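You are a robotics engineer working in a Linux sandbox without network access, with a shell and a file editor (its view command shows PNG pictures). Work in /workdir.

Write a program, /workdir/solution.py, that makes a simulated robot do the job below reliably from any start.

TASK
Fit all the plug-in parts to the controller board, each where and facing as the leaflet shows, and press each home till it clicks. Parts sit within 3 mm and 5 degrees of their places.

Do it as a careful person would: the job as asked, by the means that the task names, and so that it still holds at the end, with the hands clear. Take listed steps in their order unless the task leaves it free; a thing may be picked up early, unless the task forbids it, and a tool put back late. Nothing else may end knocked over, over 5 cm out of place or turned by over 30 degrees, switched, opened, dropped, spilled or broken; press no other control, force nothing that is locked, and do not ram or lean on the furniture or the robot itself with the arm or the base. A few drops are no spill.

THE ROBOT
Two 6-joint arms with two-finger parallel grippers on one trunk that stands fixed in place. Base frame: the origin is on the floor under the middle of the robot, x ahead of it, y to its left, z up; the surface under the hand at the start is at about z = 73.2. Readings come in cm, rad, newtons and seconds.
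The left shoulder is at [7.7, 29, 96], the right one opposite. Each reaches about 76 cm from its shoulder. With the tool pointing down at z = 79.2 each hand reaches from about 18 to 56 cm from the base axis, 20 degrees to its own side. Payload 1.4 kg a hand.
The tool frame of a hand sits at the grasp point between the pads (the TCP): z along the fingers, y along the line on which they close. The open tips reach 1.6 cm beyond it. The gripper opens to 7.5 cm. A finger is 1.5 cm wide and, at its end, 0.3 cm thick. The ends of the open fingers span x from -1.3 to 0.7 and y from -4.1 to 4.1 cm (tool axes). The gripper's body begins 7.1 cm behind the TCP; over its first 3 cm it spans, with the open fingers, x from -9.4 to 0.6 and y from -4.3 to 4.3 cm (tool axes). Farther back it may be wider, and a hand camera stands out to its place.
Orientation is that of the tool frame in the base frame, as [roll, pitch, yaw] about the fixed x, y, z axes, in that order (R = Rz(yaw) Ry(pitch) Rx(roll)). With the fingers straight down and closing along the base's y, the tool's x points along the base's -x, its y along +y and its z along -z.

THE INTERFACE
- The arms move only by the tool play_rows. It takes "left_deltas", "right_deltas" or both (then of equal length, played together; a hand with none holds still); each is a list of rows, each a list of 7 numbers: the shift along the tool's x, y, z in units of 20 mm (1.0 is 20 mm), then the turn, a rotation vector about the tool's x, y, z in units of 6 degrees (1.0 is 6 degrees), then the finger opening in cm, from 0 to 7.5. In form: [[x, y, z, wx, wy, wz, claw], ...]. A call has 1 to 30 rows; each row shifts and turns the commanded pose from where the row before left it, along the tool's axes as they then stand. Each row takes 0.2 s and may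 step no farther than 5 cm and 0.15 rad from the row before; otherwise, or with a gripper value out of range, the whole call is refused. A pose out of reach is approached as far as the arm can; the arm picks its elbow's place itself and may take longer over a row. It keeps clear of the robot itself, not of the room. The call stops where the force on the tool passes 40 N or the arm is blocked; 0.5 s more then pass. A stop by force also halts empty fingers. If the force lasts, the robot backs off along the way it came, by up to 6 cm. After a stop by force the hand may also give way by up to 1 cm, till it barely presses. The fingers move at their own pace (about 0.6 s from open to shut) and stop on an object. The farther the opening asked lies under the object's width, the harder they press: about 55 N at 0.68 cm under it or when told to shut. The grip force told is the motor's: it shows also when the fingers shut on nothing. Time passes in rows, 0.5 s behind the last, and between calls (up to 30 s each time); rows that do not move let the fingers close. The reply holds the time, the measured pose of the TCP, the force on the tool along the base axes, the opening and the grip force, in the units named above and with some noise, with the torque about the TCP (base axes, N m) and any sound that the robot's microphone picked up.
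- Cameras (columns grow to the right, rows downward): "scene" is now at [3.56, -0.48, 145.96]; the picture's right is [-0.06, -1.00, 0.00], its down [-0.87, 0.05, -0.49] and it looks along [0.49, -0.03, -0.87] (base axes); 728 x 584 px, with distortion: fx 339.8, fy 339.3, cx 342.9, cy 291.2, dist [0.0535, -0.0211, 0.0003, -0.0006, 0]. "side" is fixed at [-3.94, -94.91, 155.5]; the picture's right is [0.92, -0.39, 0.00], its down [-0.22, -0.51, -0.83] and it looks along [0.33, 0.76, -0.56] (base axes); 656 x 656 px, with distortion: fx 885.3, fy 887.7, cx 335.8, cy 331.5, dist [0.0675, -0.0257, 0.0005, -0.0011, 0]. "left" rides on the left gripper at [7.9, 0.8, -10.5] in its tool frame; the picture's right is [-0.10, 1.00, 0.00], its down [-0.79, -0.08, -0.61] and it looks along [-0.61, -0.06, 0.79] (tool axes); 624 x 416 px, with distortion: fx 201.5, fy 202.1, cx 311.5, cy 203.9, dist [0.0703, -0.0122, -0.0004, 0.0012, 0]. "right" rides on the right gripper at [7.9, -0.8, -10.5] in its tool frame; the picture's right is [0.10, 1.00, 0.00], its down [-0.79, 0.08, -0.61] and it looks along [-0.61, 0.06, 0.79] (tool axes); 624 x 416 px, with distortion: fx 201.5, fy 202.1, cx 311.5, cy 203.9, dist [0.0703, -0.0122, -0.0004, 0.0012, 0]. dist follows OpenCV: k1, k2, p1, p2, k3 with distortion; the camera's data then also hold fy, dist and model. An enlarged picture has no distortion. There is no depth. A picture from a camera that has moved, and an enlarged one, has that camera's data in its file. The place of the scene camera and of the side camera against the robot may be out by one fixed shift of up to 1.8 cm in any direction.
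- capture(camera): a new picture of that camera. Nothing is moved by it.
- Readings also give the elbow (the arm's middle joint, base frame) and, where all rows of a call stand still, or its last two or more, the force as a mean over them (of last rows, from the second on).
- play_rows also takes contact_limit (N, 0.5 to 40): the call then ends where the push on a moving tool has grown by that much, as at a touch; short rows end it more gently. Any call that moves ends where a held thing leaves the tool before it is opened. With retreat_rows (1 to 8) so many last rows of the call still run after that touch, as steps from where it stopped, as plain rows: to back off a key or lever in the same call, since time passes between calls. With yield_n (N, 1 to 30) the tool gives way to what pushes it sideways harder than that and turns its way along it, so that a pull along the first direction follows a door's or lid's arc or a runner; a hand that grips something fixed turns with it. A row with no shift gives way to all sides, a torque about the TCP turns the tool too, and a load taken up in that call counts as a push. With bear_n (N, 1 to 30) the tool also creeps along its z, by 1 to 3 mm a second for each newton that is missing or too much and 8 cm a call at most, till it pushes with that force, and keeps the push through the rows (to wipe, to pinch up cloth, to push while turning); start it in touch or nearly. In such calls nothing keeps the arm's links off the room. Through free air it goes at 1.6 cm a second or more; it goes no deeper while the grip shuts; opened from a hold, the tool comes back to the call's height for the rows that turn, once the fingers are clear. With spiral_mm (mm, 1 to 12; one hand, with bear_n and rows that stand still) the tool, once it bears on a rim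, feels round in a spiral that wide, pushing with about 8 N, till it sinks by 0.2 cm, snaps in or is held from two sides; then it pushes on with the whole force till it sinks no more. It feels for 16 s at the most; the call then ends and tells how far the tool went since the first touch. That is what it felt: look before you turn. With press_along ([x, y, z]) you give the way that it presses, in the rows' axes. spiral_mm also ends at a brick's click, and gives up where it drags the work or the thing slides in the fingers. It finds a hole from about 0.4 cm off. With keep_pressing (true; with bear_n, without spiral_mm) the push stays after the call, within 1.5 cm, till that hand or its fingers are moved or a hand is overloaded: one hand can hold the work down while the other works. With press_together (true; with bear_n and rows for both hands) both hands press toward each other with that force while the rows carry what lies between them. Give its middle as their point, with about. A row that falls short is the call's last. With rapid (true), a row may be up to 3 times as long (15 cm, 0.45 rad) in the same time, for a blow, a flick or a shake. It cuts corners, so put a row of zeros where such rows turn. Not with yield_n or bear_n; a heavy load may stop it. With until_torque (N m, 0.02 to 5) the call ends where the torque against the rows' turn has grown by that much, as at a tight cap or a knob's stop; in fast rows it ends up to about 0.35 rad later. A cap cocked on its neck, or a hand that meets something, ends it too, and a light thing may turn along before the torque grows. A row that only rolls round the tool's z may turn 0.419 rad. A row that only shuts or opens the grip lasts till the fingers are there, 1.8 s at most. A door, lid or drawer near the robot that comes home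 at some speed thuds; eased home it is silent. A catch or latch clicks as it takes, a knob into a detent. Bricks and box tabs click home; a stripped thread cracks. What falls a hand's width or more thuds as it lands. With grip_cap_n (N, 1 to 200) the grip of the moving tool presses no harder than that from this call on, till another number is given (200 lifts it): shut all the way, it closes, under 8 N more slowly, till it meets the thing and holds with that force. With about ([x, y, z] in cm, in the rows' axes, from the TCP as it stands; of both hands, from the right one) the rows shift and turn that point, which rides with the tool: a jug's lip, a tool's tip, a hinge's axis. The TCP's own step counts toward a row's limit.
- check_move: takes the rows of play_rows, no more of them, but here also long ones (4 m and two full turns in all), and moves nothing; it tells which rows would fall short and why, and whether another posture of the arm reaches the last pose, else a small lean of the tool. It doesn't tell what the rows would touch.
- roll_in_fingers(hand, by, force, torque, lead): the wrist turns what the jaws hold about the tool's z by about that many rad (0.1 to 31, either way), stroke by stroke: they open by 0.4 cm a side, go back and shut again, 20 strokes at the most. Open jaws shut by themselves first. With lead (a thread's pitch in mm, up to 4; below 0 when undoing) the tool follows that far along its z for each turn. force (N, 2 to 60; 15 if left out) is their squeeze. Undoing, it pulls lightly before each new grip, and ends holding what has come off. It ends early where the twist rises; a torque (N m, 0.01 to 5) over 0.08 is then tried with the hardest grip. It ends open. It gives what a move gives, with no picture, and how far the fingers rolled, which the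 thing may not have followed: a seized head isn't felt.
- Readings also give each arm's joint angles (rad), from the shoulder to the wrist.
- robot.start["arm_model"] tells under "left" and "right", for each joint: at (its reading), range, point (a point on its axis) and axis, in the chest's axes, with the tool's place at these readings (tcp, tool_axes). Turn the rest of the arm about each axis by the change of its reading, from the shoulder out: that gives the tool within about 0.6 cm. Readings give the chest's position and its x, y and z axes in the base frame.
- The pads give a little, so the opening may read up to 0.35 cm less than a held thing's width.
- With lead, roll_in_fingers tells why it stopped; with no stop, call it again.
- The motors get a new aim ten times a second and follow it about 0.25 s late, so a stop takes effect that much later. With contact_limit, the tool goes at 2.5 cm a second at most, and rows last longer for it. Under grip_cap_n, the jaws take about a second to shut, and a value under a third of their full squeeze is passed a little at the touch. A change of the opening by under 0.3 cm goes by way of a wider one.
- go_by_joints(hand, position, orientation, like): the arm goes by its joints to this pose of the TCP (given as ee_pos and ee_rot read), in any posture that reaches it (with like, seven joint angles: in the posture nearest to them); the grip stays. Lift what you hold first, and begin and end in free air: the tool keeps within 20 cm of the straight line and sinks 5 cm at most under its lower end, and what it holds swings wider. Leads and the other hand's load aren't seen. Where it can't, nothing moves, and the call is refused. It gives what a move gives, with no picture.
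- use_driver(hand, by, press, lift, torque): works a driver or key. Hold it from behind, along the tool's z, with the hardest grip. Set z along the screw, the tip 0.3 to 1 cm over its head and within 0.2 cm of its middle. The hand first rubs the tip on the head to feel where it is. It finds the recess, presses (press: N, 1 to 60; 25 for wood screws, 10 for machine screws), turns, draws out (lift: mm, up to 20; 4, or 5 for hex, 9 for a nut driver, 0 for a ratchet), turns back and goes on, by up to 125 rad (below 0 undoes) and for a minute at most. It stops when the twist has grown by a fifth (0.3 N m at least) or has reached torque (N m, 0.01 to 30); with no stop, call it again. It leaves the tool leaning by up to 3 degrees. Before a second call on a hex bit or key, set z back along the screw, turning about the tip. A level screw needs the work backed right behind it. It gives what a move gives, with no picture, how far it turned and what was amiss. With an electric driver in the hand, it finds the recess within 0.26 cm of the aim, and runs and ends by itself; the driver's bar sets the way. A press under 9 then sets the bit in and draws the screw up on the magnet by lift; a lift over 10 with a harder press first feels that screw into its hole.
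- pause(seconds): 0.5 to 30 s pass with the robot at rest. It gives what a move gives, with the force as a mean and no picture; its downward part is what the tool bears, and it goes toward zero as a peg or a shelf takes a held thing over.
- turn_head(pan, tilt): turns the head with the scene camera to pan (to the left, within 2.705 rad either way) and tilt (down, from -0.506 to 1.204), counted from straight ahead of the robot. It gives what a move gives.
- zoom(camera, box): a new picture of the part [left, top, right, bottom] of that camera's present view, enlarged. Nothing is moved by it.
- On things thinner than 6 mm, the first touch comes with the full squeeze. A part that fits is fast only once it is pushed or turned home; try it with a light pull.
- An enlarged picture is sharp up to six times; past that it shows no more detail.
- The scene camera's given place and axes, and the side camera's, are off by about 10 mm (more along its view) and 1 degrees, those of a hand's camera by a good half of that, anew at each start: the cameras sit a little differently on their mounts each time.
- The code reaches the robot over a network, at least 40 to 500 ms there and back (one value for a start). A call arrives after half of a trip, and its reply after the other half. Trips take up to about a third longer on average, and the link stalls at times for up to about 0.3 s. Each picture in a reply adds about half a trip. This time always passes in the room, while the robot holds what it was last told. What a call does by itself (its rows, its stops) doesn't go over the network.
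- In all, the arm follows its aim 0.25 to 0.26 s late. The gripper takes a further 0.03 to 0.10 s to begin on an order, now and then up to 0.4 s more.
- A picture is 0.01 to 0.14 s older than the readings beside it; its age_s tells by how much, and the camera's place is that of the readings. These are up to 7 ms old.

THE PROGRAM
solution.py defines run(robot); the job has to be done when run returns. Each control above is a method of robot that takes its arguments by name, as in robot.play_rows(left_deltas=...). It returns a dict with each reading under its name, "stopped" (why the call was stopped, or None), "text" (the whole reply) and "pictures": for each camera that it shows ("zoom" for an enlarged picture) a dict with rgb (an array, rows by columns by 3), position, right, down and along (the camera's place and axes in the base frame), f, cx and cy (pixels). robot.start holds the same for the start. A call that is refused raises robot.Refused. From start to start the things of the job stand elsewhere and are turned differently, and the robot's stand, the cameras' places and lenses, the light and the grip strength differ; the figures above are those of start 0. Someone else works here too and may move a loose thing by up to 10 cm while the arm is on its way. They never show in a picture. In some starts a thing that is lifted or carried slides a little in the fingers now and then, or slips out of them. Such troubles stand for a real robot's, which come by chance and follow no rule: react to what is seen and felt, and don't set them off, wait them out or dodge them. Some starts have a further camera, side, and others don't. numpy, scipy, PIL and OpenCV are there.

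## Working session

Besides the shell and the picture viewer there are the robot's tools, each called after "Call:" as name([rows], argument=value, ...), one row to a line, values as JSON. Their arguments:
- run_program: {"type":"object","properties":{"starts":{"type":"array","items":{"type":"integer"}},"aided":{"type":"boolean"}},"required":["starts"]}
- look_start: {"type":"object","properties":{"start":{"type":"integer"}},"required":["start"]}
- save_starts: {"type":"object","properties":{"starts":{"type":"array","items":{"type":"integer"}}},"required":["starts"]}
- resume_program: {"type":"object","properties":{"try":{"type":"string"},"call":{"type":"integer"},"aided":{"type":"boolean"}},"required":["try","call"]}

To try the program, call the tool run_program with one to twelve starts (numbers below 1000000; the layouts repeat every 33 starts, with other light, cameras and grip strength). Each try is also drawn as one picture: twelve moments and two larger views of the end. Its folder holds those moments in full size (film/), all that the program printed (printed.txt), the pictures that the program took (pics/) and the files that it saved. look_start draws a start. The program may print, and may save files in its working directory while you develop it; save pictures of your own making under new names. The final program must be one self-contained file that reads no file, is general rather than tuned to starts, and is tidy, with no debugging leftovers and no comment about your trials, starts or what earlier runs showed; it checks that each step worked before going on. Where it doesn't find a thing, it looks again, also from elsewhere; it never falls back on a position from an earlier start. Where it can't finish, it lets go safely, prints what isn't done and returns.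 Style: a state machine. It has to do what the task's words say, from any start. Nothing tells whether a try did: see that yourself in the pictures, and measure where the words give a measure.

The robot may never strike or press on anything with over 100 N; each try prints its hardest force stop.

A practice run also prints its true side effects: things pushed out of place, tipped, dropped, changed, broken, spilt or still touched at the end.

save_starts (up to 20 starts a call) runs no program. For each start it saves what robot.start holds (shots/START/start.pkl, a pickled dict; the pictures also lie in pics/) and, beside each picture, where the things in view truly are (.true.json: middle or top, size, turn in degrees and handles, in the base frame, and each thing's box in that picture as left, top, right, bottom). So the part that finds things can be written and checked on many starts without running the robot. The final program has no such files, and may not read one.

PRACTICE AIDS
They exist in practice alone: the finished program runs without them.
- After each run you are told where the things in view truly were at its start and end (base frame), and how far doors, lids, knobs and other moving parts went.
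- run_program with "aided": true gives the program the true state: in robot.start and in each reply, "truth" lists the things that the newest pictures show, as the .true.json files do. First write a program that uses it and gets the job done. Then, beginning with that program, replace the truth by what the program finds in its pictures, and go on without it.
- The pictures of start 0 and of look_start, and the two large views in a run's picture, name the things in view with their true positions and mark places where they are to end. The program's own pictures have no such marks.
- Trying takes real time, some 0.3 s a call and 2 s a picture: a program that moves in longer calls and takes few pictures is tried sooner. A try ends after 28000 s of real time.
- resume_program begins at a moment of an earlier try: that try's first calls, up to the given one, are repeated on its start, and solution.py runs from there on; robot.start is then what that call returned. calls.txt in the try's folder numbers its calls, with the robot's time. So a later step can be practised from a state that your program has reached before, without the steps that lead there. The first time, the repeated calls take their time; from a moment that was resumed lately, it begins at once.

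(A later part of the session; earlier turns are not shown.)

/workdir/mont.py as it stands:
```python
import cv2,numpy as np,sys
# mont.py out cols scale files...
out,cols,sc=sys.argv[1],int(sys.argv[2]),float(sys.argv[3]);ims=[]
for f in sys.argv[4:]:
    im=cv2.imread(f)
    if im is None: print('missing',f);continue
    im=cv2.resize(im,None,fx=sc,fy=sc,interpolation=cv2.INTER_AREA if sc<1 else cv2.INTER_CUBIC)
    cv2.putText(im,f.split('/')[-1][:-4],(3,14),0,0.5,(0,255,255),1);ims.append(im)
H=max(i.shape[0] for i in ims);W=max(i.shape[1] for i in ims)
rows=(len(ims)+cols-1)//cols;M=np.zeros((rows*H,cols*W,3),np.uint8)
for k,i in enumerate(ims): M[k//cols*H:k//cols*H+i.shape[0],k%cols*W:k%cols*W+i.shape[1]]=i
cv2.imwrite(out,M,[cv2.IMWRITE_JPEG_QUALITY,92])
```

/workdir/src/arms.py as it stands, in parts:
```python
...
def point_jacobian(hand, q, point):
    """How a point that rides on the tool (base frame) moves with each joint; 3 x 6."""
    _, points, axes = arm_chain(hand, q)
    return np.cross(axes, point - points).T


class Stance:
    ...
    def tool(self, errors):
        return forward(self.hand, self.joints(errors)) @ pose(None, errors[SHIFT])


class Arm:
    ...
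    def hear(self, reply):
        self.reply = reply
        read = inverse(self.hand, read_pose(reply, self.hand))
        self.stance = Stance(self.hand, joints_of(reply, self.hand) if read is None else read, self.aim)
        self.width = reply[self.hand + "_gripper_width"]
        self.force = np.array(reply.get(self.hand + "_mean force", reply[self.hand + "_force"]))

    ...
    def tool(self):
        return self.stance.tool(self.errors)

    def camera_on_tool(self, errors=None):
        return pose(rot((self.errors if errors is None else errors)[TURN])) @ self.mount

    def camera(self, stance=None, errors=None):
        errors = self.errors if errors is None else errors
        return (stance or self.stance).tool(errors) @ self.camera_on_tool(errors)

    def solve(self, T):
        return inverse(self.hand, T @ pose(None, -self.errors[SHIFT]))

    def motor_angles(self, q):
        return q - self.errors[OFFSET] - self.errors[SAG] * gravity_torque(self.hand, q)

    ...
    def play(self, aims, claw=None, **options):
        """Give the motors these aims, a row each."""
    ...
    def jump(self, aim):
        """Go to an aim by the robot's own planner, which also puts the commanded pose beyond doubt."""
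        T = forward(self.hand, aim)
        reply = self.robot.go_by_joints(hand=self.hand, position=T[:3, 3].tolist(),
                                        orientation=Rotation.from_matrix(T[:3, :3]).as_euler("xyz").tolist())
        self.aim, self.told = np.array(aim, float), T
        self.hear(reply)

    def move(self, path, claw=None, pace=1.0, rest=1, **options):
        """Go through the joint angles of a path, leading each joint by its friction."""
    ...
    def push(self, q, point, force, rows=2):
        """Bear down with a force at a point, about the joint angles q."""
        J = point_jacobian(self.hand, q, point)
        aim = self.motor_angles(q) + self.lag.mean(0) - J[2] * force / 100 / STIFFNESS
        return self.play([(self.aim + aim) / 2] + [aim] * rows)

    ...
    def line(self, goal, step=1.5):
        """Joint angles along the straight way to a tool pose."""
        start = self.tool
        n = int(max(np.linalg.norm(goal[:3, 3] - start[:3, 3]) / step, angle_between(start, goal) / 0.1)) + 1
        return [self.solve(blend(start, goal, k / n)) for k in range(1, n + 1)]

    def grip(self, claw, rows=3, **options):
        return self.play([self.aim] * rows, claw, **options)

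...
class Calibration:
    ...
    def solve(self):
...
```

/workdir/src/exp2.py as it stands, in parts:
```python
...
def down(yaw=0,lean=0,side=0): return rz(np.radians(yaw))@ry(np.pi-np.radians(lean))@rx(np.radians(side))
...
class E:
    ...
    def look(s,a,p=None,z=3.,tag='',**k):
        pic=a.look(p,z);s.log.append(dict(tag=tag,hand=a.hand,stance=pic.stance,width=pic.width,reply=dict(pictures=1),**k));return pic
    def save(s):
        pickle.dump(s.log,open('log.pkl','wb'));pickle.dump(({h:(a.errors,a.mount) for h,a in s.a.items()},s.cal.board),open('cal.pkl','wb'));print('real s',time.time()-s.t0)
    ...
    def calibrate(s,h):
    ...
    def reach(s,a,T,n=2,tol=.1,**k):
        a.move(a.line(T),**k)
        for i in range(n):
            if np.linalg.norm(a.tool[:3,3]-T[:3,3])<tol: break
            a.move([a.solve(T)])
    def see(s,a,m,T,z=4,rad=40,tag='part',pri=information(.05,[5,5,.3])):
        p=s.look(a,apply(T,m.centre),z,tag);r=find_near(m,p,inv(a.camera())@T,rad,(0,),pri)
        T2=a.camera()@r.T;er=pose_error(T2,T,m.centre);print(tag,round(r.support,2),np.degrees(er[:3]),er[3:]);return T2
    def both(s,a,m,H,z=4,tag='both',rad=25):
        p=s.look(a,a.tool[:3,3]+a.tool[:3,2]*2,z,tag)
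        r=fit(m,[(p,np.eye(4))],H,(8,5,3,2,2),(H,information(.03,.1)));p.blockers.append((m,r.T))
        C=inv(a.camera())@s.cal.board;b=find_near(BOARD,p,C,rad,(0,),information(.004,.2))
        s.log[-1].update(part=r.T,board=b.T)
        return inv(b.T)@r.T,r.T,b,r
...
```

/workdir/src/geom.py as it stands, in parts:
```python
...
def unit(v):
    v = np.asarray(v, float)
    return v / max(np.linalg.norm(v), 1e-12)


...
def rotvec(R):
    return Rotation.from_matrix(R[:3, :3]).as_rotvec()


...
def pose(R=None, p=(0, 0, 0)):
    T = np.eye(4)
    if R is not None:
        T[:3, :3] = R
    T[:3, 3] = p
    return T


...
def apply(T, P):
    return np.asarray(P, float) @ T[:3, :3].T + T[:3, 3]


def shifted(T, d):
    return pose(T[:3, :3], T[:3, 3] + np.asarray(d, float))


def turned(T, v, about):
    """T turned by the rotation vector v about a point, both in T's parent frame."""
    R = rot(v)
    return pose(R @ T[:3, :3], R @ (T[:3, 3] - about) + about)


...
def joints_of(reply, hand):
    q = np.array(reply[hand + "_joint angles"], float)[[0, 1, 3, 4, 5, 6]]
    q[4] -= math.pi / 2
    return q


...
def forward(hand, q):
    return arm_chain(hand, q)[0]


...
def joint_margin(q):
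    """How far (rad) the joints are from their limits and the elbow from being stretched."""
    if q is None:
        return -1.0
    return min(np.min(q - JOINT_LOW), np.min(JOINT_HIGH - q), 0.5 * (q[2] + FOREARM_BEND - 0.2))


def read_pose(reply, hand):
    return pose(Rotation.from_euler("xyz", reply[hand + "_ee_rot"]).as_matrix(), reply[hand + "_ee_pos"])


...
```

```bash
cd /workdir; cat > solution.py <<'E'
import sys;sys.path.insert(0,'/workdir/src')
from exp2 import *
def run(robot):
    x=E(robot,pose(rz(-np.pi/2),[47.5,-.6,75.26]));rng=np.random.default_rng(0)
    try: go(x,rng)
    finally: x.save()
def go(x,rng):
    x.calibrate('left');a=x.a['left'];B=x.cal.board
    P=pose(rz(np.radians(64)),[43.8,4.8,74.15]);m=KINDS['purple driver'].model;G=pose(down(-90,10),[0,0,2.2])@pose(None,[.25,0,-1.1])
    a.move([a.solve(shifted(P@G,[0,0,7]))],rest=2);P=x.see(a,m,P,5,120)
    x.reach(a,shifted(P@G,[0,0,2.5]),claw=2.4);P=x.see(a,m,P,5,40);print('foot',P[:3,3],(inv(B)@P)[:3,3]);P[2,3]=74.15
    x.reach(a,P@G,pace=.3);print(inv(P)@a.tool[:,3]);a.grip(0,5);print('width',a.width);x.see(a,m,P,5,20);T=a.tool;q=a.joints
    for F in (15,25,30,34,37):
        t=a.push(q,T[:3,3],-F);print(F,a.tool[:3,3]-T[:3,3],a.force,a.width,t,a.reply['stopped'])
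        if a.tool[2,3]-T[2,3]>1.5 or a.reply['stopped']: break
    x.look(a,None,4,'pull')
    a.push(q,T[:3,3],0)
    C=apply(P,[0,0,1.]);print('told',a.told[:3,3]-T[:3,3])
    for ax in (P[:3,0],P[:3,1]):
      for sg in (1,-1):
        for ang in (10,20,30):
            q2=a.solve(turned(T,ax*sg*np.radians(ang),C))
            if joint_margin(q2)<0: break
            t=a.push(q2,C,-20);print(ax.round(1),sg*ang,apply(a.tool@inv(T),C)-C,np.degrees(rotvec(a.tool@inv(T))).round(),a.force,a.width,t,a.reply['stopped'])
        x.look(a,None,4,'tilt');a.push(q,T[:3,3],0)
        if a.width<.5: return
    x.look(a,None,4,'back')
    for d in range(1,7):
        a.move([a.solve(shifted(T,-B[:3,0]*d))]);print('slide',d,inv(B)[:3,:3]@(a.tool[:3,3]-T[:3,3]),a.force,a.width)
        if d%2==0: x.look(a,None,4,'slide')
    a.move(a.line(shifted(a.tool,[0,0,5])));x.look(a,None,4,'up')
E
```

```text
(no output)
```

Call:
run_program(starts=[0])

```text
start 0: the program ran to its end; ended at 44 s after 39 calls; force stops 0; side effects: cb driver4 is still touched; picture: runs/017_start0/film.png
truly, at the start (base frame, cm): stepper driver middle [36.1, 13.1, 74.3], turned -87.0 degrees; stepper driver middle [49.2, -4.5, 75.4], turned -175.0 degrees; stepper driver middle [59.4, 1.1, 74.3], turned -116.0 degrees; stepper driver middle [44.2, 5.0, 75.3], turned 64.0 degrees; processor module middle [40.1, -1.6, 75.2], turned -126.0 degrees; relay middle [34.2, 1.8, 74.9], turned 76.0 degrees; memory card middle [54.8, 28.0, 75.0], turned -90.0 degrees; terminal plug middle [37.1, -22.4, 74.2], turned -21.0 degrees; terminal plug middle [59.2, -3.9, 74.2], turned 90.0 degrees; terminal plug middle [29.4, -14.1, 74.2], turned -58.0 degrees; flat fuse middle [38.2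, -14.7, 73.4], turned -4.0 degrees; flat fuse middle [51.3, -11.0, 74.2], turned -49.0 degrees; fan bridge middle [54.1, -26.0, 75.8], turned -90.0 degrees; nozzle pack middle [47.5, 44.5, 74.1], turned -170.0 degrees
truly, at the end (base frame, cm): stepper driver middle [36.1, 13.1, 74.3], turned -87.0 degrees; stepper driver middle [49.2, -4.5, 75.4], turned -175.0 degrees; stepper driver middle [59.4, 1.1, 74.3], turned -116.0 degrees; stepper driver middle [44.2, 4.2, 75.3], turned 64.0 degrees; processor module middle [40.1, -1.6, 75.2], turned -126.0 degrees; relay middle [34.2, 1.8, 74.9], turned 76.0 degrees; terminal plug middle [37.1, -22.4, 74.2], turned -21.0 degrees; terminal plug middle [59.2, -3.9, 74.2], turned 90.0 degrees; terminal plug middle [29.4, -14.1, 74.2], turned -58.0 degrees; flat fuse middle [38.2, -14.7, 73.4], turned -4.0 degrees; flat fuse middle [51.3, -11.0, 74.2], turned -49.0 degrees; fan bridge middle [54.1, -26.0, 75.8], turned -90.0 degrees; controller board leaflet middle [72.8, 9.1, 86.5], turned -91.0 degrees; scrap tray middle [50.5, -51.0, 74.6], turned -90.0 degrees; nozzle pack middle [47.5, 44.5, 74.1], turned -170.0 degrees
truly, parts that move: teal spares box right lid wing turns from 90 (shut) to 0 (open) degrees: 0 at the start, 0 to 0 on the way, 0 at the end; teal spares box lid flap turns from 90 (shut) to 0 (open) degrees: 0 at the start, 0 to 0 on the way, 0 at the end
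(np.float32(0.5092279), array([-0.4 , -0.28,  0.48]))
cal 0.78 [-0.33 -1.55  0.87] [-1.19  0.16  0.59]
skip 1
cal 0.61 [0.28 0.45 0.15] [ 0.1   0.27 -0.06]
cal 0.77 [ 0.15 -0.22 -0.3 ] [-0.11  0.08  0.09]
skip 4
part 0.42 [-0.37 -0.29 -0.3 ] [-0.06  0.22 -0.07]
part 0.4 [-0.17 -0.28  0.09] [-0.01 -0.04 -0.03]
foot [43.73  4.97 74.05] [-5.96 -3.27 -1.24]
[-0.03  0.58  3.23  1.  ]
width 1.0
part 0.22 [-0.86 -0.21 -0.13] [ 0.1  -0.14  0.06]
15 [0.09 0.19 0.  ] [ -2.    0.4 -13.9] 1.0  None
25 [0.01 0.07 0.01] [ -1.4   1.1 -23. ] 1.0  None
30 [0.04 0.16 0.03] [  0.6  -0.3 -27.3] 1.0  None
34 [-0.03  0.07  0.04] [  0.7   0.3 -31.2] 1.0  None
37 [ 0.01 -0.11  0.11] [ 0.3 -0.9 -5.3] 1.0  stopped in row 3 (left hand): the arm was blocked; the commanded pose is now the measured one
told [ 0.69 -0.75  0.14]
[ 0.4  0.9 -0. ] 10 [-0.22  0.31  0.18] [5. 8. 0.] [-10.4   5.8 -23.9] 0.99  None
[ 0.4  0.9 -0. ] -10 [0.16 0.05 0.05] [-4. -7.  0.] [  5.5  -4.2 -14.3] 0.99  None
[ 0.4  0.9 -0. ] -20 [ 0.34 -0.29  0.19] [ -9. -17.   0.] [ 1.8 -2.8 -4. ] 1.0  stopped in row 3 (left hand): the arm was blocked; the commanded pose is now the measured one
[ 0.4  0.9 -0. ] -30 [ 0.53 -0.42  0.33] [-14. -28.   0.] [ 1.8 -1.4 -1.7] 1.0  stopped in row 3 (left hand): the arm was blocked; the commanded pose is now the measured one
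[-0.9  0.4 -0. ] 10 [ 0.15 -0.17  0.21] [-7.  2. -0.] [ -2.5  -0.1 -24. ] 1.02  None
[-0.9  0.4 -0. ] 20 [ 0.09 -0.3   0.23] [-15.   7.  -1.] [ -1.5  -1.8 -24.6] 1.04  None
[-0.9  0.4 -0. ] 30 [ 2.15 -2.33  6.13] [-35.   9.  -2.] [-0.8  0.  -0.2] 0.0  stopped in row 3 (left hand): the held thing left the tool; the commanded pose is now the measured one
real s 42.53444766998291
```

```bash
cd /workdir; python3 - <<'E'
s=open('solution.py').read()
a=s.index("    for F in (15");b=s.index("    for d in range(1,7)")
s=s[:a]+s[b:]
open('solution.py','w').write(s)
E
```

```text
(no output)
```

Call:
run_program(starts=[0])

```text
start 0: the program ran to its end; ended at 32 s after 30 calls; force stops 0; side effects: cb driver4 is still touched; picture: runs/018_start0/film.png
truly, at the start (base frame, cm): stepper driver middle [36.1, 13.1, 74.3], turned -87.0 degrees; stepper driver middle [49.2, -4.5, 75.4], turned -175.0 degrees; stepper driver middle [59.4, 1.1, 74.3], turned -116.0 degrees; stepper driver middle [44.2, 5.0, 75.3], turned 64.0 degrees; processor module middle [40.1, -1.6, 75.2], turned -126.0 degrees; relay middle [34.2, 1.8, 74.9], turned 76.0 degrees; memory card middle [54.8, 28.0, 75.0], turned -90.0 degrees; terminal plug middle [37.1, -22.4, 74.2], turned -21.0 degrees; terminal plug middle [59.2, -3.9, 74.2], turned 90.0 degrees; terminal plug middle [29.4, -14.1, 74.2], turned -58.0 degrees; flat fuse middle [38.2, -14.7, 73.4], turned -4.0 degrees; flat fuse middle [51.3, -11.0, 74.2], turned -49.0 degrees; fan bridge middle [54.1, -26.0, 75.8], turned -90.0 degrees; nozzle pack middle [47.5, 44.5, 74.1], turned -170.0 degrees
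truly, at the end (base frame, cm): stepper driver middle [36.1, 13.1, 74.3], turned -87.0 degrees; stepper driver middle [49.2, -4.5, 75.4], turned -175.0 degrees; stepper driver middle [59.4, 1.1, 74.3], turned -116.0 degrees; stepper driver middle [44.2, 4.5, 75.3], turned 60.0 degrees; processor module middle [40.1, -1.6, 75.2], turned -126.0 degrees; relay middle [34.2, 1.8, 74.9], turned 76.0 degrees; memory card middle [54.8, 28.0, 75.0], turned -90.0 degrees; terminal plug middle [37.1, -22.4, 74.2], turned -21.0 degrees; terminal plug middle [59.2, -3.9, 74.2], turned 90.0 degrees; terminal plug middle [29.4, -14.1, 74.2], turned -58.0 degrees; flat fuse middle [38.2, -14.7, 73.4], turned -4.0 degrees; flat fuse middle [51.3, -11.0, 74.2], turned -49.0 degrees; fan bridge middle [54.1, -26.0, 75.8], turned -90.0 degrees; controller board leaflet middle [72.8, 9.1, 86.5], turned -91.0 degrees; scrap tray middle [50.5, -51.0, 74.6], turned -90.0 degrees; nozzle pack middle [47.5, 44.5, 74.1], turned -170.0 degrees
truly, parts that move: teal spares box right lid wing turns from 90 (shut) to 0 (open) degrees: 0 at the start, 0 to 0 on the way, 0 at the end; teal spares box lid flap turns from 90 (shut) to 0 (open) degrees: 0 at the start, 0 to 0 on the way, 0 at the end
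(np.float32(0.5062034), array([-0.4 , -0.28,  0.46]))
cal 0.78 [-0.41 -1.62  0.82] [-1.19  0.15  0.61]
skip 1
cal 0.6 [0.46 0.47 0.17] [ 0.1   0.26 -0.01]
cal 0.77 [ 0.16 -0.15 -0.3 ] [-0.09  0.07  0.08]
skip 4
part 0.41 [-0.35 -0.36 -0.12] [-0.07  0.2  -0.09]
part 0.41 [-0.24 -0.28  0.06] [-0.02 -0.04 -0.06]
foot [43.72  4.94 74.  ] [-5.93 -3.26 -1.26]
[-0.08  0.4   3.2   1.  ]
width 0.96
part 0.3 [ 0.58  0.98 -0.75] [ 0.07 -0.32 -0.06]
slide 1 [-0.08  0.02 -0.  ] [ 5.6 -6.5 -0.1] 0.96
slide 2 [-0.2   0.03 -0.  ] [ 5.4 -8.5 -1.7] 0.96
slide 3 [-0.27  0.04 -0.02] [  5.5 -11.   -2.5] 0.97
slide 4 [-0.36  0.01 -0.01] [  5.1 -12.2  -4.3] 0.97
slide 5 [-0.45 -0.03 -0.05] [  5.1 -14.1  -7.5] 0.99
slide 6 [-0.51  0.03 -0.06] [  5.3 -16.8  -5.6] 0.99
real s 30.487796306610107
```

```bash
cd /workdir; P=runs/018_start0/pics; ls $P/*.png | tail -8; python3 mont.py tmp/m.jpg 3 0.8 $(ls $P/*zoom.png | tail -7 | head -6) && echo ok
```

```text
runs/018_start0/pics/011_zoom.png
runs/018_start0/pics/013_zoom.png
runs/018_start0/pics/018_zoom.png
runs/018_start0/pics/023_zoom.png
runs/018_start0/pics/026_zoom.png
runs/018_start0/pics/029_zoom.png
runs/018_start0/pics/033_zoom.png
runs/018_start0/pics/035_zoom.png
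ok
```

View /workdir/tmp/m.jpg

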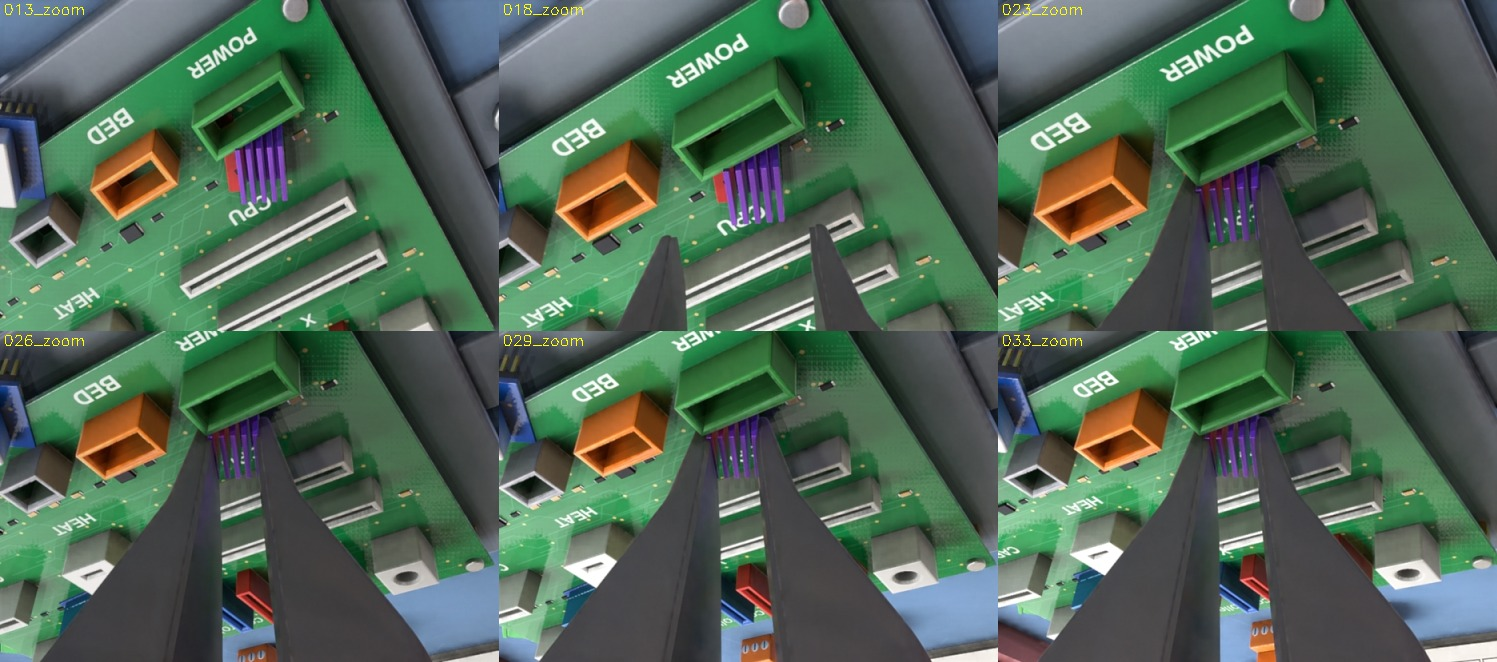

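```bash
cd /workdir; python3 - <<'E'
s=open('solution.py').read()
a=s.index("    for d in range(1,7)")
s=s[:a]+'''    for d in ((0,.7),(0,1.4),(0,2.1),(-1,1.5),(-2,1.2),(-3,1.),(-4,1),(-5,1),(-6,1),(-7,1),(-8,1)):
        a.move([a.solve(shifted(T,B[:3,:2]@d))]);print('slide',d,inv(B)[:3,:3]@(a.tool[:3,3]-T[:3,3]),inv(B)[:3,:3]@a.force,a.width)
        if d in ((0,2.1),(-3,1.),(-6,1),(-8,1)): x.look(a,None,4,'slide')
        if (inv(B)@a.tool)[0,3]<-10.6: break
    a.move(a.line(shifted(a.tool,[0,0,5])));x.look(a,None,4,'up')
'''
open('solution.py','w').write(s)
E
```

```text
(no output)
```

Call:
run_program(starts=[0])

```text
start 0: the program ran to its end; ended at 38 s after 37 calls; force stops 0; side effects: cb driver4 is still touched; picture: runs/019_start0/film.png
truly, at the start (base frame, cm): stepper driver middle [36.1, 13.1, 74.3], turned -87.0 degrees; stepper driver middle [49.2, -4.5, 75.4], turned -175.0 degrees; stepper driver middle [59.4, 1.1, 74.3], turned -116.0 degrees; stepper driver middle [44.2, 5.0, 75.3], turned 64.0 degrees; processor module middle [40.1, -1.6, 75.2], turned -126.0 degrees; relay middle [34.2, 1.8, 74.9], turned 76.0 degrees; memory card middle [54.8, 28.0, 75.0], turned -90.0 degrees; terminal plug middle [37.1, -22.4, 74.2], turned -21.0 degrees; terminal plug middle [59.2, -3.9, 74.2], turned 90.0 degrees; terminal plug middle [29.4, -14.1, 74.2], turned -58.0 degrees; flat fuse middle [38.2, -14.7, 73.4], turned -4.0 degrees; flat fuse middle [51.3, -11.0, 74.2], turned -49.0 degrees; fan bridge middle [54.1, -26.0, 75.8], turned -90.0 degrees; nozzle pack middle [47.5, 44.5, 74.1], turned -170.0 degrees
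truly, at the end (base frame, cm): stepper driver middle [36.1, 13.1, 74.3], turned -87.0 degrees; stepper driver middle [49.2, -4.5, 75.4], turned -175.0 degrees; stepper driver middle [59.4, 1.1, 74.3], turned -116.0 degrees; stepper driver middle [44.2, 4.2, 75.3], turned 60.0 degrees; processor module middle [40.1, -1.6, 75.2], turned -126.0 degrees; relay middle [34.2, 1.8, 74.9], turned 76.0 degrees; memory card middle [54.8, 28.0, 75.0], turned -90.0 degrees; terminal plug middle [37.1, -22.4, 74.2], turned -21.0 degrees; terminal plug middle [59.2, -3.9, 74.2], turned 90.0 degrees; terminal plug middle [29.4, -14.1, 74.2], turned -58.0 degrees; flat fuse middle [38.2, -14.7, 73.4], turned -4.0 degrees; flat fuse middle [51.3, -11.0, 74.2], turned -49.0 degrees; fan bridge middle [54.1, -26.0, 75.8], turned -90.0 degrees; controller board leaflet middle [72.8, 9.1, 86.5], turned -91.0 degrees; scrap tray middle [50.5, -51.0, 74.6], turned -90.0 degrees; nozzle pack middle [47.5, 44.5, 74.1], turned -170.0 degrees
truly, parts that move: teal spares box right lid wing turns from 90 (shut) to 0 (open) degrees: 0 at the start, 0 to 0 on the way, 0 at the end; teal spares box lid flap turns from 90 (shut) to 0 (open) degrees: 0 at the start, 0 to 0 on the way, 0 at the end
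(np.float32(0.50190854), array([-0.4 , -0.28,  0.46]))
cal 0.78 [-0.35 -1.49  0.82] [-1.12  0.13  0.61]
skip 1
cal 0.6 [0.33 0.26 0.17] [ 0.02  0.31 -0.  ]
cal 0.76 [ 0.35 -0.5  -0.44] [-0.24  0.03  0.03]
skip 4
part 0.41 [-0.4  -0.16  0.04] [-0.14  0.22 -0.1 ]
part 0.42 [-0.15 -0.44 -0.03] [-0.01 -0.05  0.02]
foot [43.66  4.97 74.07] [-5.85 -3.25 -1.2 ]
[0.03 0.52 3.11 1.  ]
width 1.01
part 0.25 [-0.78 -0.28  0.05] [ 0.09 -0.13  0.07]
slide (0, 0.7) [-0.02  0.01 -0.  ] [-3.35 -8.28  0.2 ] 1.0
slide (0, 1.4) [-0.    0.09  0.  ] [-2.95 -8.58  1.5 ] 1.0
slide (0, 2.1) [-0.06  0.14  0.02] [ -4.47 -11.77   3.8 ] 1.0
slide (-1, 1.5) [-0.04  0.17  0.02] [6.02 3.36 1.2 ] 1.0
slide (-2, 1.2) [-0.07  0.18  0.02] [8.23 4.25 0.5 ] 1.01
slide (-3, 1.0) [-0.17  0.15 -0.03] [10.33  4.03 -0.1 ] 1.02
slide (-4, 1) [-0.24  0.14 -0.02] [13.73  4.61 -0.1 ] 1.02
slide (-5, 1) [-0.28  0.09 -0.05] [14.72  2.81  0.3 ] 1.02
slide (-6, 1) [-0.36  0.08 -0.06] [16.22  3.5   0.5 ] 1.04
slide (-7, 1) [-0.4   0.06 -0.12] [18.73  3.98  0.8 ] 1.05
slide (-8, 1) [-0.43  0.07 -0.06] [20.52  3.37 -2.  ] 1.06
real s 39.2506902217865
```

```bash
cd /workdir
python3 - <<'E'
s=open('solution.py').read()
a=s.index("    for d in ((0,.7)")
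s=s[:a]+'''    C=apply(P,[.15,0,1.9]);c=apply(inv(T),C)
    def wrench(q,F,n=2):
        J=point_jacobian(a.hand,q,apply(forward(a.hand,q),c));aim=a.motor_angles(q)+a.lag.mean(0)+J.T@F/100/STIFFNESS
        return a.play([(a.aim+aim)/2]+[aim]*n)
    def rep(tag):
        R=inv(B)[:3,:3];print(tag,R@(apply(a.tool,c)-C),np.degrees(rotvec(a.tool@inv(T))).round(),(R@a.force).round(),a.reply['left_wrist_torque'],a.width,(a.reply['stopped'] or '')[-60:])
    for F in (15,22,28,33,37):
        wrench(q,B[:3,1]*F,4);rep(F)
        if a.reply['stopped'] or np.linalg.norm(apply(a.tool,c)-C)>.6: break
    x.look(a,None,4,'pushed');wrench(q,np.zeros(3))
    for k,ang in enumerate((10,20,0,-20,0,20,-20,20,-20,20,-20,20,-20,20,-20,0)):
        here=apply(a.tool,c);here[2]=C[2];e=(inv(B)@np.r_[here,1])[:3]
        d=unit(B[:3,:2]@[-1,(-2.8-e[1])*2])
        q2=a.solve(shifted(turned(T,[0,0,np.radians(ang)],C),here-C));wrench(q2,d*12);rep(ang)
        if k in (1,3,9,15): x.look(a,None,4,'twist')
        if a.width<.5 or e[0]<-10.6: break
    a.grip(2.2);a.move(a.line(shifted(a.tool,[0,0,5])));x.look(a,None,4,'up')
'''
open('solution.py','w').write(s)
E
```

```text
(no output)
```

Call:
run_program(starts=[0])

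```text
start 0: the program ran to its end; ended at 50 s after 46 calls; force stops 0; side effects: none; picture: runs/020_start0/film.png
truly, at the start (base frame, cm): stepper driver middle [36.1, 13.1, 74.3], turned -87.0 degrees; stepper driver middle [49.2, -4.5, 75.4], turned -175.0 degrees; stepper driver middle [59.4, 1.1, 74.3], turned -116.0 degrees; stepper driver middle [44.2, 5.0, 75.3], turned 64.0 degrees; processor module middle [40.1, -1.6, 75.2], turned -126.0 degrees; relay middle [34.2, 1.8, 74.9], turned 76.0 degrees; memory card middle [54.8, 28.0, 75.0], turned -90.0 degrees; terminal plug middle [37.1, -22.4, 74.2], turned -21.0 degrees; terminal plug middle [59.2, -3.9, 74.2], turned 90.0 degrees; terminal plug middle [29.4, -14.1, 74.2], turned -58.0 degrees; flat fuse middle [38.2, -14.7, 73.4], turned -4.0 degrees; flat fuse middle [51.3, -11.0, 74.2], turned -49.0 degrees; fan bridge middle [54.1, -26.0, 75.8], turned -90.0 degrees; nozzle pack middle [47.5, 44.5, 74.1], turned -170.0 degrees
truly, at the end (base frame, cm): stepper driver middle [36.1, 13.1, 74.3], turned -87.0 degrees; stepper driver middle [49.2, -4.5, 75.4], turned -175.0 degrees; stepper driver middle [59.4, 1.1, 74.3], turned -116.0 degrees; stepper driver middle [44.6, 8.2, 75.3], turned 62.0 degrees; processor module middle [40.1, -1.6, 75.2], turned -126.0 degrees; relay middle [34.2, 1.8, 74.9], turned 76.0 degrees; memory card middle [54.8, 28.0, 75.0], turned -90.0 degrees; terminal plug middle [37.1, -22.4, 74.2], turned -21.0 degrees; terminal plug middle [59.2, -3.9, 74.2], turned 90.0 degrees; terminal plug middle [29.4, -14.1, 74.2], turned -58.0 degrees; flat fuse middle [38.2, -14.7, 73.4], turned -4.0 degrees; flat fuse middle [51.3, -11.0,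 74.2], turned -49.0 degrees; fan bridge middle [54.1, -26.0, 75.8], turned -90.0 degrees; controller board leaflet middle [72.8, 9.1, 86.5], turned -91.0 degrees; nozzle pack middle [47.5, 44.5, 74.1], turned -170.0 degrees; scrap tray middle [50.5, -51.0, 74.6], turned -90.0 degrees
truly, parts that move: teal spares box right lid wing turns from 90 (shut) to 0 (open) degrees: 0 at the start, 0 to 0 on the way, 0 at the end; teal spares box lid flap turns from 90 (shut) to 0 (open) degrees: 0 at the start, 0 to 0 on the way, 0 at the end
(np.float32(0.4999707), array([-0.4 , -0.28,  0.46]))
cal 0.78 [-0.43 -1.55  0.75] [-1.15  0.15  0.61]
skip 1
cal 0.6 [0.38 0.3  0.27] [ 0.05  0.3  -0.03]
cal 0.76 [ 0.3  -0.43 -0.33] [-0.18  0.02  0.05]
skip 4
part 0.44 [-0.26  0.05  0.18] [-0.15  0.23 -0.1 ]
part 0.41 [-0.32 -0.53  0.06] [ 0.01 -0.06  0.01]
foot [43.67  4.95 74.06] [-5.84 -3.24 -1.22]
[-0.03  0.54  3.17  1.  ]
width 1.04
part 0.24 [-0.91 -0.31  0.05] [ 0.1  -0.1   0.05]
15 [-0.09  0.25 -0.02] [ 0. -0.  0.] [ -2. -13.  -2.] [-0.05, 0.19, 0.01] 1.03  arm was blocked; the commanded pose is now the measured one
10 [-0.22  0.04 -0.04] [ 1. -0.  6.] [ 9. -4.  2.] [-0.26, -0.01, -0.34] 1.03 
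20 [-0.35  0.1  -0.03] [ 1. -1. 16.] [ 7. -7.  2.] [-0.25, 0.08, -0.38] 1.03 
0 [-0.44  0.33 -0.02] [ 1. -1.  5.] [10. -5. -2.] [-0.11, 0.01, 0.37] 1.04 
-20 [-0.59  0.5  -0.01] [  1.  -0. -15.] [13.  0.  3.] [-0.24, -0.13, 0.42] 1.04 
0 [-0.73  0.41 -0.01] [ 1. -0. -5.] [9. 2. 1.] [-0.33, -0.26, -0.44] 1.03 
20 [-1.07  0.24 -0.03] [ 1. -0. 16.] [10. -1.  3.] [-0.29, -0.22, -0.35] 1.04 
-20 [-1.31  0.61 -0.02] [  1.   0. -14.] [13. -1.  2.] [-0.19, -0.15, 0.5] 1.04 
20 [-1.55  0.36 -0.03] [ 1. -0. 14.] [9. 5. 5.] [-0.33, -0.23, -0.54] 1.04 
-20 [-1.89  0.6  -0.01] [  1.  -0. -13.] [13.  2.  2.] [-0.11, -0.03, 0.5] 1.04 
20 [-2.17  0.32 -0.01] [ 1.  0. 15.] [9. 3. 4.] [-0.29, -0.17, -0.53] 1.04 
-20 [-2.54  0.57 -0.04] [  1.  -0. -13.] [14.  1.  3.] [-0.14, 0.05, 0.48] 1.04 
20 [-2.78  0.32 -0.04] [ 1.  0. 15.] [8. 3. 4.] [-0.29, -0.09, -0.52] 1.04 
-20 [-3.17  0.63 -0.06] [  1.  -0. -14.] [13.  1.  3.] [-0.14, -0.09, 0.36] 1.03 
20 [-3.41  0.25 -0.03] [ 2.  0. 15.] [8. 2. 5.] [-0.26, -0.25, -0.47] 1.04 
-20 [-3.74  0.72 -0.05] [  1.  -0. -15.] [14.  2.  3.] [-0.15, 0.19, 0.27] 1.04 
0 [-3.82  0.5  -0.03] [ 1.  0. -3.] [6. 2. 0.] [-0.23, -0.21, -0.21] 1.03 
real s 47.0092191696167
```

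```bash
cd /workdir; tail -24 runs/020_start0/printed.txt
```

```text
part 0.44 [-0.26  0.05  0.18] [-0.15  0.23 -0.1 ]
part 0.41 [-0.32 -0.53  0.06] [ 0.01 -0.06  0.01]
foot [43.67  4.95 74.06] [-5.84 -3.24 -1.22]
[-0.03  0.54  3.17  1.  ]
width 1.04
part 0.24 [-0.91 -0.31  0.05] [ 0.1  -0.1   0.05]
15 [-0.09  0.25 -0.02] [ 0. -0.  0.] [ -2. -13.  -2.] [-0.05, 0.19, 0.01] 1.03  arm was blocked; the commanded pose is now the measured one
10 [-0.22  0.04 -0.04] [ 1. -0.  6.] [ 9. -4.  2.] [-0.26, -0.01, -0.34] 1.03 
20 [-0.35  0.1  -0.03] [ 1. -1. 16.] [ 7. -7.  2.] [-0.25, 0.08, -0.38] 1.03 
0 [-0.44  0.33 -0.02] [ 1. -1.  5.] [10. -5. -2.] [-0.11, 0.01, 0.37] 1.04 
-20 [-0.59  0.5  -0.01] [  1.  -0. -15.] [13.  0.  3.] [-0.24, -0.13, 0.42] 1.04 
0 [-0.73  0.41 -0.01] [ 1. -0. -5.] [9. 2. 1.] [-0.33, -0.26, -0.44] 1.03 
20 [-1.07  0.24 -0.03] [ 1. -0. 16.] [10. -1.  3.] [-0.29, -0.22, -0.35] 1.04 
-20 [-1.31  0.61 -0.02] [  1.   0. -14.] [13. -1.  2.] [-0.19, -0.15, 0.5] 1.04 
20 [-1.55  0.36 -0.03] [ 1. -0. 14.] [9. 5. 5.] [-0.33, -0.23, -0.54] 1.04 
-20 [-1.89  0.6  -0.01] [  1.  -0. -13.] [13.  2.  2.] [-0.11, -0.03, 0.5] 1.04 
20 [-2.17  0.32 -0.01] [ 1.  0. 15.] [9. 3. 4.] [-0.29, -0.17, -0.53] 1.04 
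-20 [-2.54  0.57 -0.04] [  1.  -0. -13.] [14.  1.  3.] [-0.14, 0.05, 0.48] 1.04 
20 [-2.78  0.32 -0.04] [ 1.  0. 15.] [8. 3. 4.] [-0.29, -0.09, -0.52] 1.04 
-20 [-3.17  0.63 -0.06] [  1.  -0. -14.] [13.  1.  3.] [-0.14, -0.09, 0.36] 1.03 
20 [-3.41  0.25 -0.03] [ 2.  0. 15.] [8. 2. 5.] [-0.26, -0.25, -0.47] 1.04 
-20 [-3.74  0.72 -0.05] [  1.  -0. -15.] [14.  2.  3.] [-0.15, 0.19, 0.27] 1.04 
0 [-3.82  0.5  -0.03] [ 1.  0. -3.] [6. 2. 0.] [-0.23, -0.21, -0.21] 1.03 
real s 47.0092191696167
```

```bash
cd /workdir
cat > solution.py <<'E'
import sys;sys.path.insert(0,'/workdir/src')
from exp2 import *
def run(robot):
    x=E(robot,pose(rz(-np.pi/2),[47.5,-.6,75.26]));rng=np.random.default_rng(0)
    try: go(x,rng)
    finally: x.save()
def go(x,rng):
    x.calibrate('left');a=x.a['left'];m=KINDS['blue driver'].model;B=x.cal.board
    P=pose(rz(np.radians(-87)),[36.1,13.1,B[2,3]-2.06]);G=pose(down(90,20),[0,0,1.75])@pose(None,[.25,0,-1.1])
    a.move([a.solve(shifted(P@G,[0,0,9]))],pace=2,rest=2);P=x.see(a,m,P,5,120)
    x.reach(a,shifted(P@G,[0,0,2.5]),claw=2.4);P=x.see(a,m,P,5,40)
    x.reach(a,P@G,pace=.3);a.grip(0,5);P=x.see(a,m,P,5,20);H=inv(a.camera())@P
    x.reach(a,shifted(a.tool,[0,0,7]),0);P=x.see(a,m,a.camera()@H,5,20);H=inv(a.camera())@P
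    S=pose(None,STEPS[0][2]);M=shifted(S,[0,0,.61])
    def tool_for(rel): return B@rel@inv(a.camera_on_tool()@H)
    x.reach(a,tool_for(shifted(S,[0,0,5])),0)
    offs=[(0,0),(.2,0),(-.2,0.1),(0,.25),(0,-.25),(.2,.2),(-.3,-.2),(0,0)]
    for i,o in enumerate(offs):
        o=np.r_[o,0];x.reach(a,tool_for(shifted(M,o+[0,0,.45])),1,.2,pace=.5)
        rel,H,b,r=x.both(a,m,H);B=a.camera()@b.T;s1=rel[:3,3]-M[:3,3];t0=a.reply['t']
        rep=x.r.play_rows(left_deltas=[[0]*7]*3,bear_n=18,spiral_mm=4,press_along=(a.tool[:3,:3].T@-B[:3,2]).tolist())
        a.aim=joints_of(rep,'left');a.hear(rep);rel,H,b,r=x.both(a,m,H,rad=50)
        print(i,'from',s1,'to',rel[:3,3]-M[:3,3],np.degrees(rotvec(rel)).round(1),a.force.round(),round(b.support,2),'%.0f s'%(rep['t']-t0),rep.get('heard'),rep['stopped'],{k:v for k,v in rep.items() if not k.startswith(('left','right','chest','head')) and k not in('t','text','pictures','stopped','heard')})
        if i==0: print(rep['text'])
        T=a.tool;q=a.joints;a.told=read_pose(rep,'left')
        for F in (10,20,30):
            a.push(q,(a.camera()@H)[:3,3],-F,1)
            if a.tool[2,3]>T[2,3]+1: break
        print('  out at',F,a.tool[2,3]-T[2,3])
        if F==30: return
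        a.move([a.solve(tool_for(shifted(S,[0,0,8])))]);a.jump(a.aim)
E
```

```text
(no output)
```

Call:
run_program(starts=[0])

```text
start 0: the program ran to its end; ended at 45 s after 30 calls; force stops 0; side effects: cb driver1 is still touched; picture: runs/021_start0/film.png
truly, at the start (base frame, cm): stepper driver middle [36.1, 13.1, 74.3], turned -87.0 degrees; stepper driver middle [49.2, -4.5, 75.4], turned -175.0 degrees; stepper driver middle [59.4, 1.1, 74.3], turned -116.0 degrees; stepper driver middle [44.2, 5.0, 75.3], turned 64.0 degrees; processor module middle [40.1, -1.6, 75.2], turned -126.0 degrees; relay middle [34.2, 1.8, 74.9], turned 76.0 degrees; memory card middle [54.8, 28.0, 75.0], turned -90.0 degrees; terminal plug middle [37.1, -22.4, 74.2], turned -21.0 degrees; terminal plug middle [59.2, -3.9, 74.2], turned 90.0 degrees; terminal plug middle [29.4, -14.1, 74.2], turned -58.0 degrees; flat fuse middle [38.2, -14.7, 73.4], turned -4.0 degrees; flat fuse middle [51.3, -11.0, 74.2], turned -49.0 degrees; fan bridge middle [54.1, -26.0, 75.8], turned -90.0 degrees; nozzle pack middle [47.5, 44.5, 74.1], turned -170.0 degrees
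truly, at the end (base frame, cm): stepper driver middle [54.4, 1.8, 80.0], turned -91.0 degrees; stepper driver middle [49.2, -4.5, 75.4], turned -175.0 degrees; stepper driver middle [59.4, 1.1, 74.3], turned -116.0 degrees; stepper driver middle [44.2, 5.0, 75.3], turned 64.0 degrees; processor module middle [40.1, -1.6, 75.2], turned -126.0 degrees; relay middle [34.2, 1.8, 74.9], turned 76.0 degrees; memory card middle [54.8, 28.0, 75.0], turned -90.0 degrees; terminal plug middle [37.1, -22.4, 74.2], turned -21.0 degrees; terminal plug middle [59.2, -3.9, 74.2], turned 90.0 degrees; terminal plug middle [29.4, -14.1, 74.2], turned -58.0 degrees; flat fuse middle [38.2, -14.7, 73.4], turned -4.0 degrees; flat fuse middle [51.3, -11.0, 74.2], turned -49.0 degrees; fan bridge middle [54.1, -26.0, 75.8], turned -90.0 degrees; controller board leaflet middle [72.8, 9.1, 86.5], turned -91.0 degrees; scrap tray middle [50.5, -51.0, 74.6], turned -90.0 degrees; nozzle pack middle [47.5, 44.5, 74.1], turned -170.0 degrees
truly, parts that move: teal spares box right lid wing turns from 90 (shut) to 0 (open) degrees: 0 at the start, 0 to 0 on the way, 0 at the end; teal spares box lid flap turns from 90 (shut) to 0 (open) degrees: 0 at the start, 0 to 0 on the way, 0 at the end
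(np.float32(0.5184555), array([-0.4 , -0.28,  0.48]))
cal 0.78 [-0.35 -1.57  0.85] [-1.17  0.15  0.61]
skip 1
cal 0.61 [0.27 0.45 0.15] [ 0.1   0.3  -0.04]
cal 0.77 [ 0.15 -0.26 -0.33] [-0.13  0.08  0.07]
skip 4
part 0.83 [ 0.54 -0.14  0.03] [-0.51  0.17 -0.15]
part 0.82 [-0.38 -0.5   0.17] [-0.01 -0.1  -0.02]
part 0.8 [ 0.91  0.76 -0.03] [-0.  -0.1  0.1]
part 0.81 [-0.    0.6   0.05] [-0.01 -0.    0.01]
0 from [0.06 0.2  0.6 ] to [ 0.08  0.63 -0.65] [ 1.6 -0.1 -0.7] [-2.  2. 11.] 0.6 12 s None stopped in row 3 (left hand): it sank and bears again, or is held from two sides; the commanded pose is now the measured one {'the left tool went since the first touch': [0.33, 0.01, -0.53], 'stopped in row 3 (left hand)': 'it sank and bears again, or is held from two sides; the commanded pose is now the measured one'}
t: 40.7
left_ee_pos: [51.26, 2.81, 78.21]
left_ee_rot: [-3.103, 0.428, 3.123]
left_force: [-1.5, 0.7, 5.4]
left_mean force: [-1.65, 1.83, 10.98]
left_wrist_torque: [0.04, 0.13, -0.03]
left_gripper_width: 1.42
left_grasp_force: 54.3
left_joint angles: [0.559, 0.962, 0.0, 1.22, 0.569, 1.751, 0.496]
left_elbow: [25.9, 17.53, 111.1]
right_ee_pos: [24.05, -48.85, 101.78]
right_ee_rot: [-3.129, 0.241, 2.332]
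right_force: [0.2, 1.0, -0.1]
right_mean force: [1.79, -1.38, 1.07]
right_wrist_torque: [0.0, 0.01, -0.01]
right_gripper_width: 7.49
right_grasp_force: 0.0
right_joint angles: [-0.799, -0.086, 0.0, 1.744, 1.243, 1.585, 0.01]
right_elbow: [6.01, -29.85, 122.36]
left joints allow a turn about the tool's z of: [2.618, -1.571]
the left tool went since the first touch: [0.33, 0.01, -0.53]
chest position: [-0.01, -0.01, 96.0]
chest axes: [[1.0, 0.0, 0.0001], [0.0, 1.0, 0.0], [-0.0001, 0.0, 1.0]]
head pan, tilt: [-0.059, 1.063]
stopped in row 3 (left hand): it sank and bears again, or is held from two sides; the commanded pose is now the measured one
  out at 30 4.796445867921307
real s 46.309348583221436
```

```bash
cd /workdir; tail -n +11 runs/021_start0/printed.txt | cut -c1-420 | grep -v "^left_\|^right_\|^chest\|^head"
```

```text
0 from [0.06 0.2  0.6 ] to [ 0.08  0.63 -0.65] [ 1.6 -0.1 -0.7] [-2.  2. 11.] 0.6 12 s None stopped in row 3 (left hand): it sank and bears again, or is held from two sides; the commanded pose is now the measured one {'the left tool went since the first touch': [0.33, 0.01, -0.53], 'stopped in row 3 (left hand)': 'it sank and bears again, or is held from two sides; the commanded pose is now the measured one'}
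t: 40.7
left joints allow a turn about the tool's z of: [2.618, -1.571]
the left tool went since the first touch: [0.33, 0.01, -0.53]
stopped in row 3 (left hand): it sank and bears again, or is held from two sides; the commanded pose is now the measured one
  out at 30 4.796445867921307
real s 46.309348583221436
```

```bash
cd /workdir; P=runs/021_start0/pics; python3 mont.py tmp/m.jpg 2 1.2 $(ls $P/*zoom.png | tail -2) && echo ok
```

```text
ok
```

View /workdir/tmp/m.jpg

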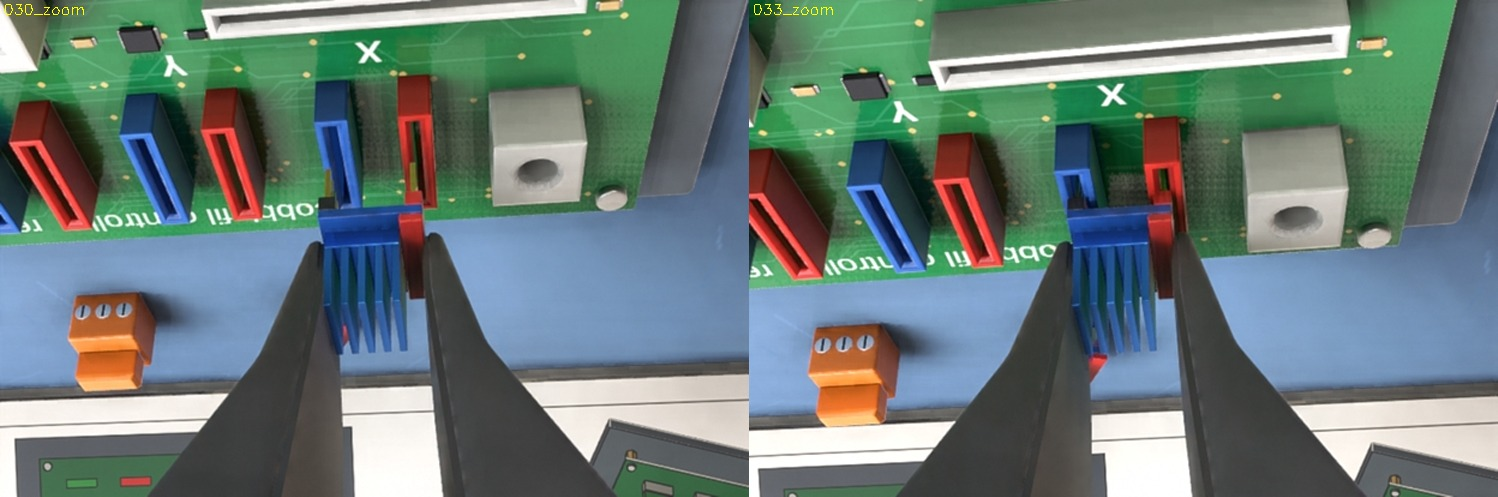

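```bash
cd /workdir
cat runs/006_start13/solution.py; ls runs/006_start13/pics/*.png; python3 mont.py tmp/m.jpg 4 0.55 $(ls runs/006_start13/pics/*.png | tail -12) && echo ok
```

```text
import sys;sys.path.insert(0,'/workdir/src')
from geom import *
import time
def run(robot):
    t0=time.time()
    for hand in SIDE:
        T=forward(hand,[-0.8,-0.1,1.75,1.25,0,0])
        r=robot.go_by_joints(hand=hand,position=list(T[:3,3]),orientation=list(Rotation.from_matrix(T[:3,:3]).as_euler('xyz')))
    robot.turn_head(pan=0,tilt=1.05)
    t1=time.time()
    r=robot.capture(camera='scene')
    c=r['pictures']['scene']
    H,W=c['rgb'].shape[:2]
    def proj(p):
        d=np.array(p)-c['position']; z=d@c['along']
        return np.array([c['cx']+c['f']*(d@c['right'])/z, c['cy']+c['f']*(d@c['down'])/z])
    w=W*c['f']/1750;h=H*c['f']/1750
    for x,ys in ((64,(34,-2,-38)),(43,(37,11,-15,-41)),(25,(35,10,-15,-40))):
        for y in ys:
            u,v=proj([x,y,74])
            r=robot.zoom(camera='scene',box=[int(u-w/2),int(v-h/2),int(u+w/2),int(v+h/2)])
    print('real %.1f %.1f'%(t1-t0,time.time()-t1))
runs/006_start13/pics/000_left.png
runs/006_start13/pics/000_right.png
runs/006_start13/pics/000_scene.png
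runs/006_start13/pics/000_side.png
runs/006_start13/pics/004_scene.png
runs/006_start13/pics/005_zoom.png
runs/006_start13/pics/006_zoom.png
runs/006_start13/pics/007_zoom.png
runs/006_start13/pics/008_zoom.png
runs/006_start13/pics/009_zoom.png
runs/006_start13/pics/010_zoom.png
runs/006_start13/pics/011_zoom.png
runs/006_start13/pics/012_zoom.png
runs/006_start13/pics/013_zoom.png
runs/006_start13/pics/014_zoom.png
runs/006_start13/pics/015_zoom.png
ok
```

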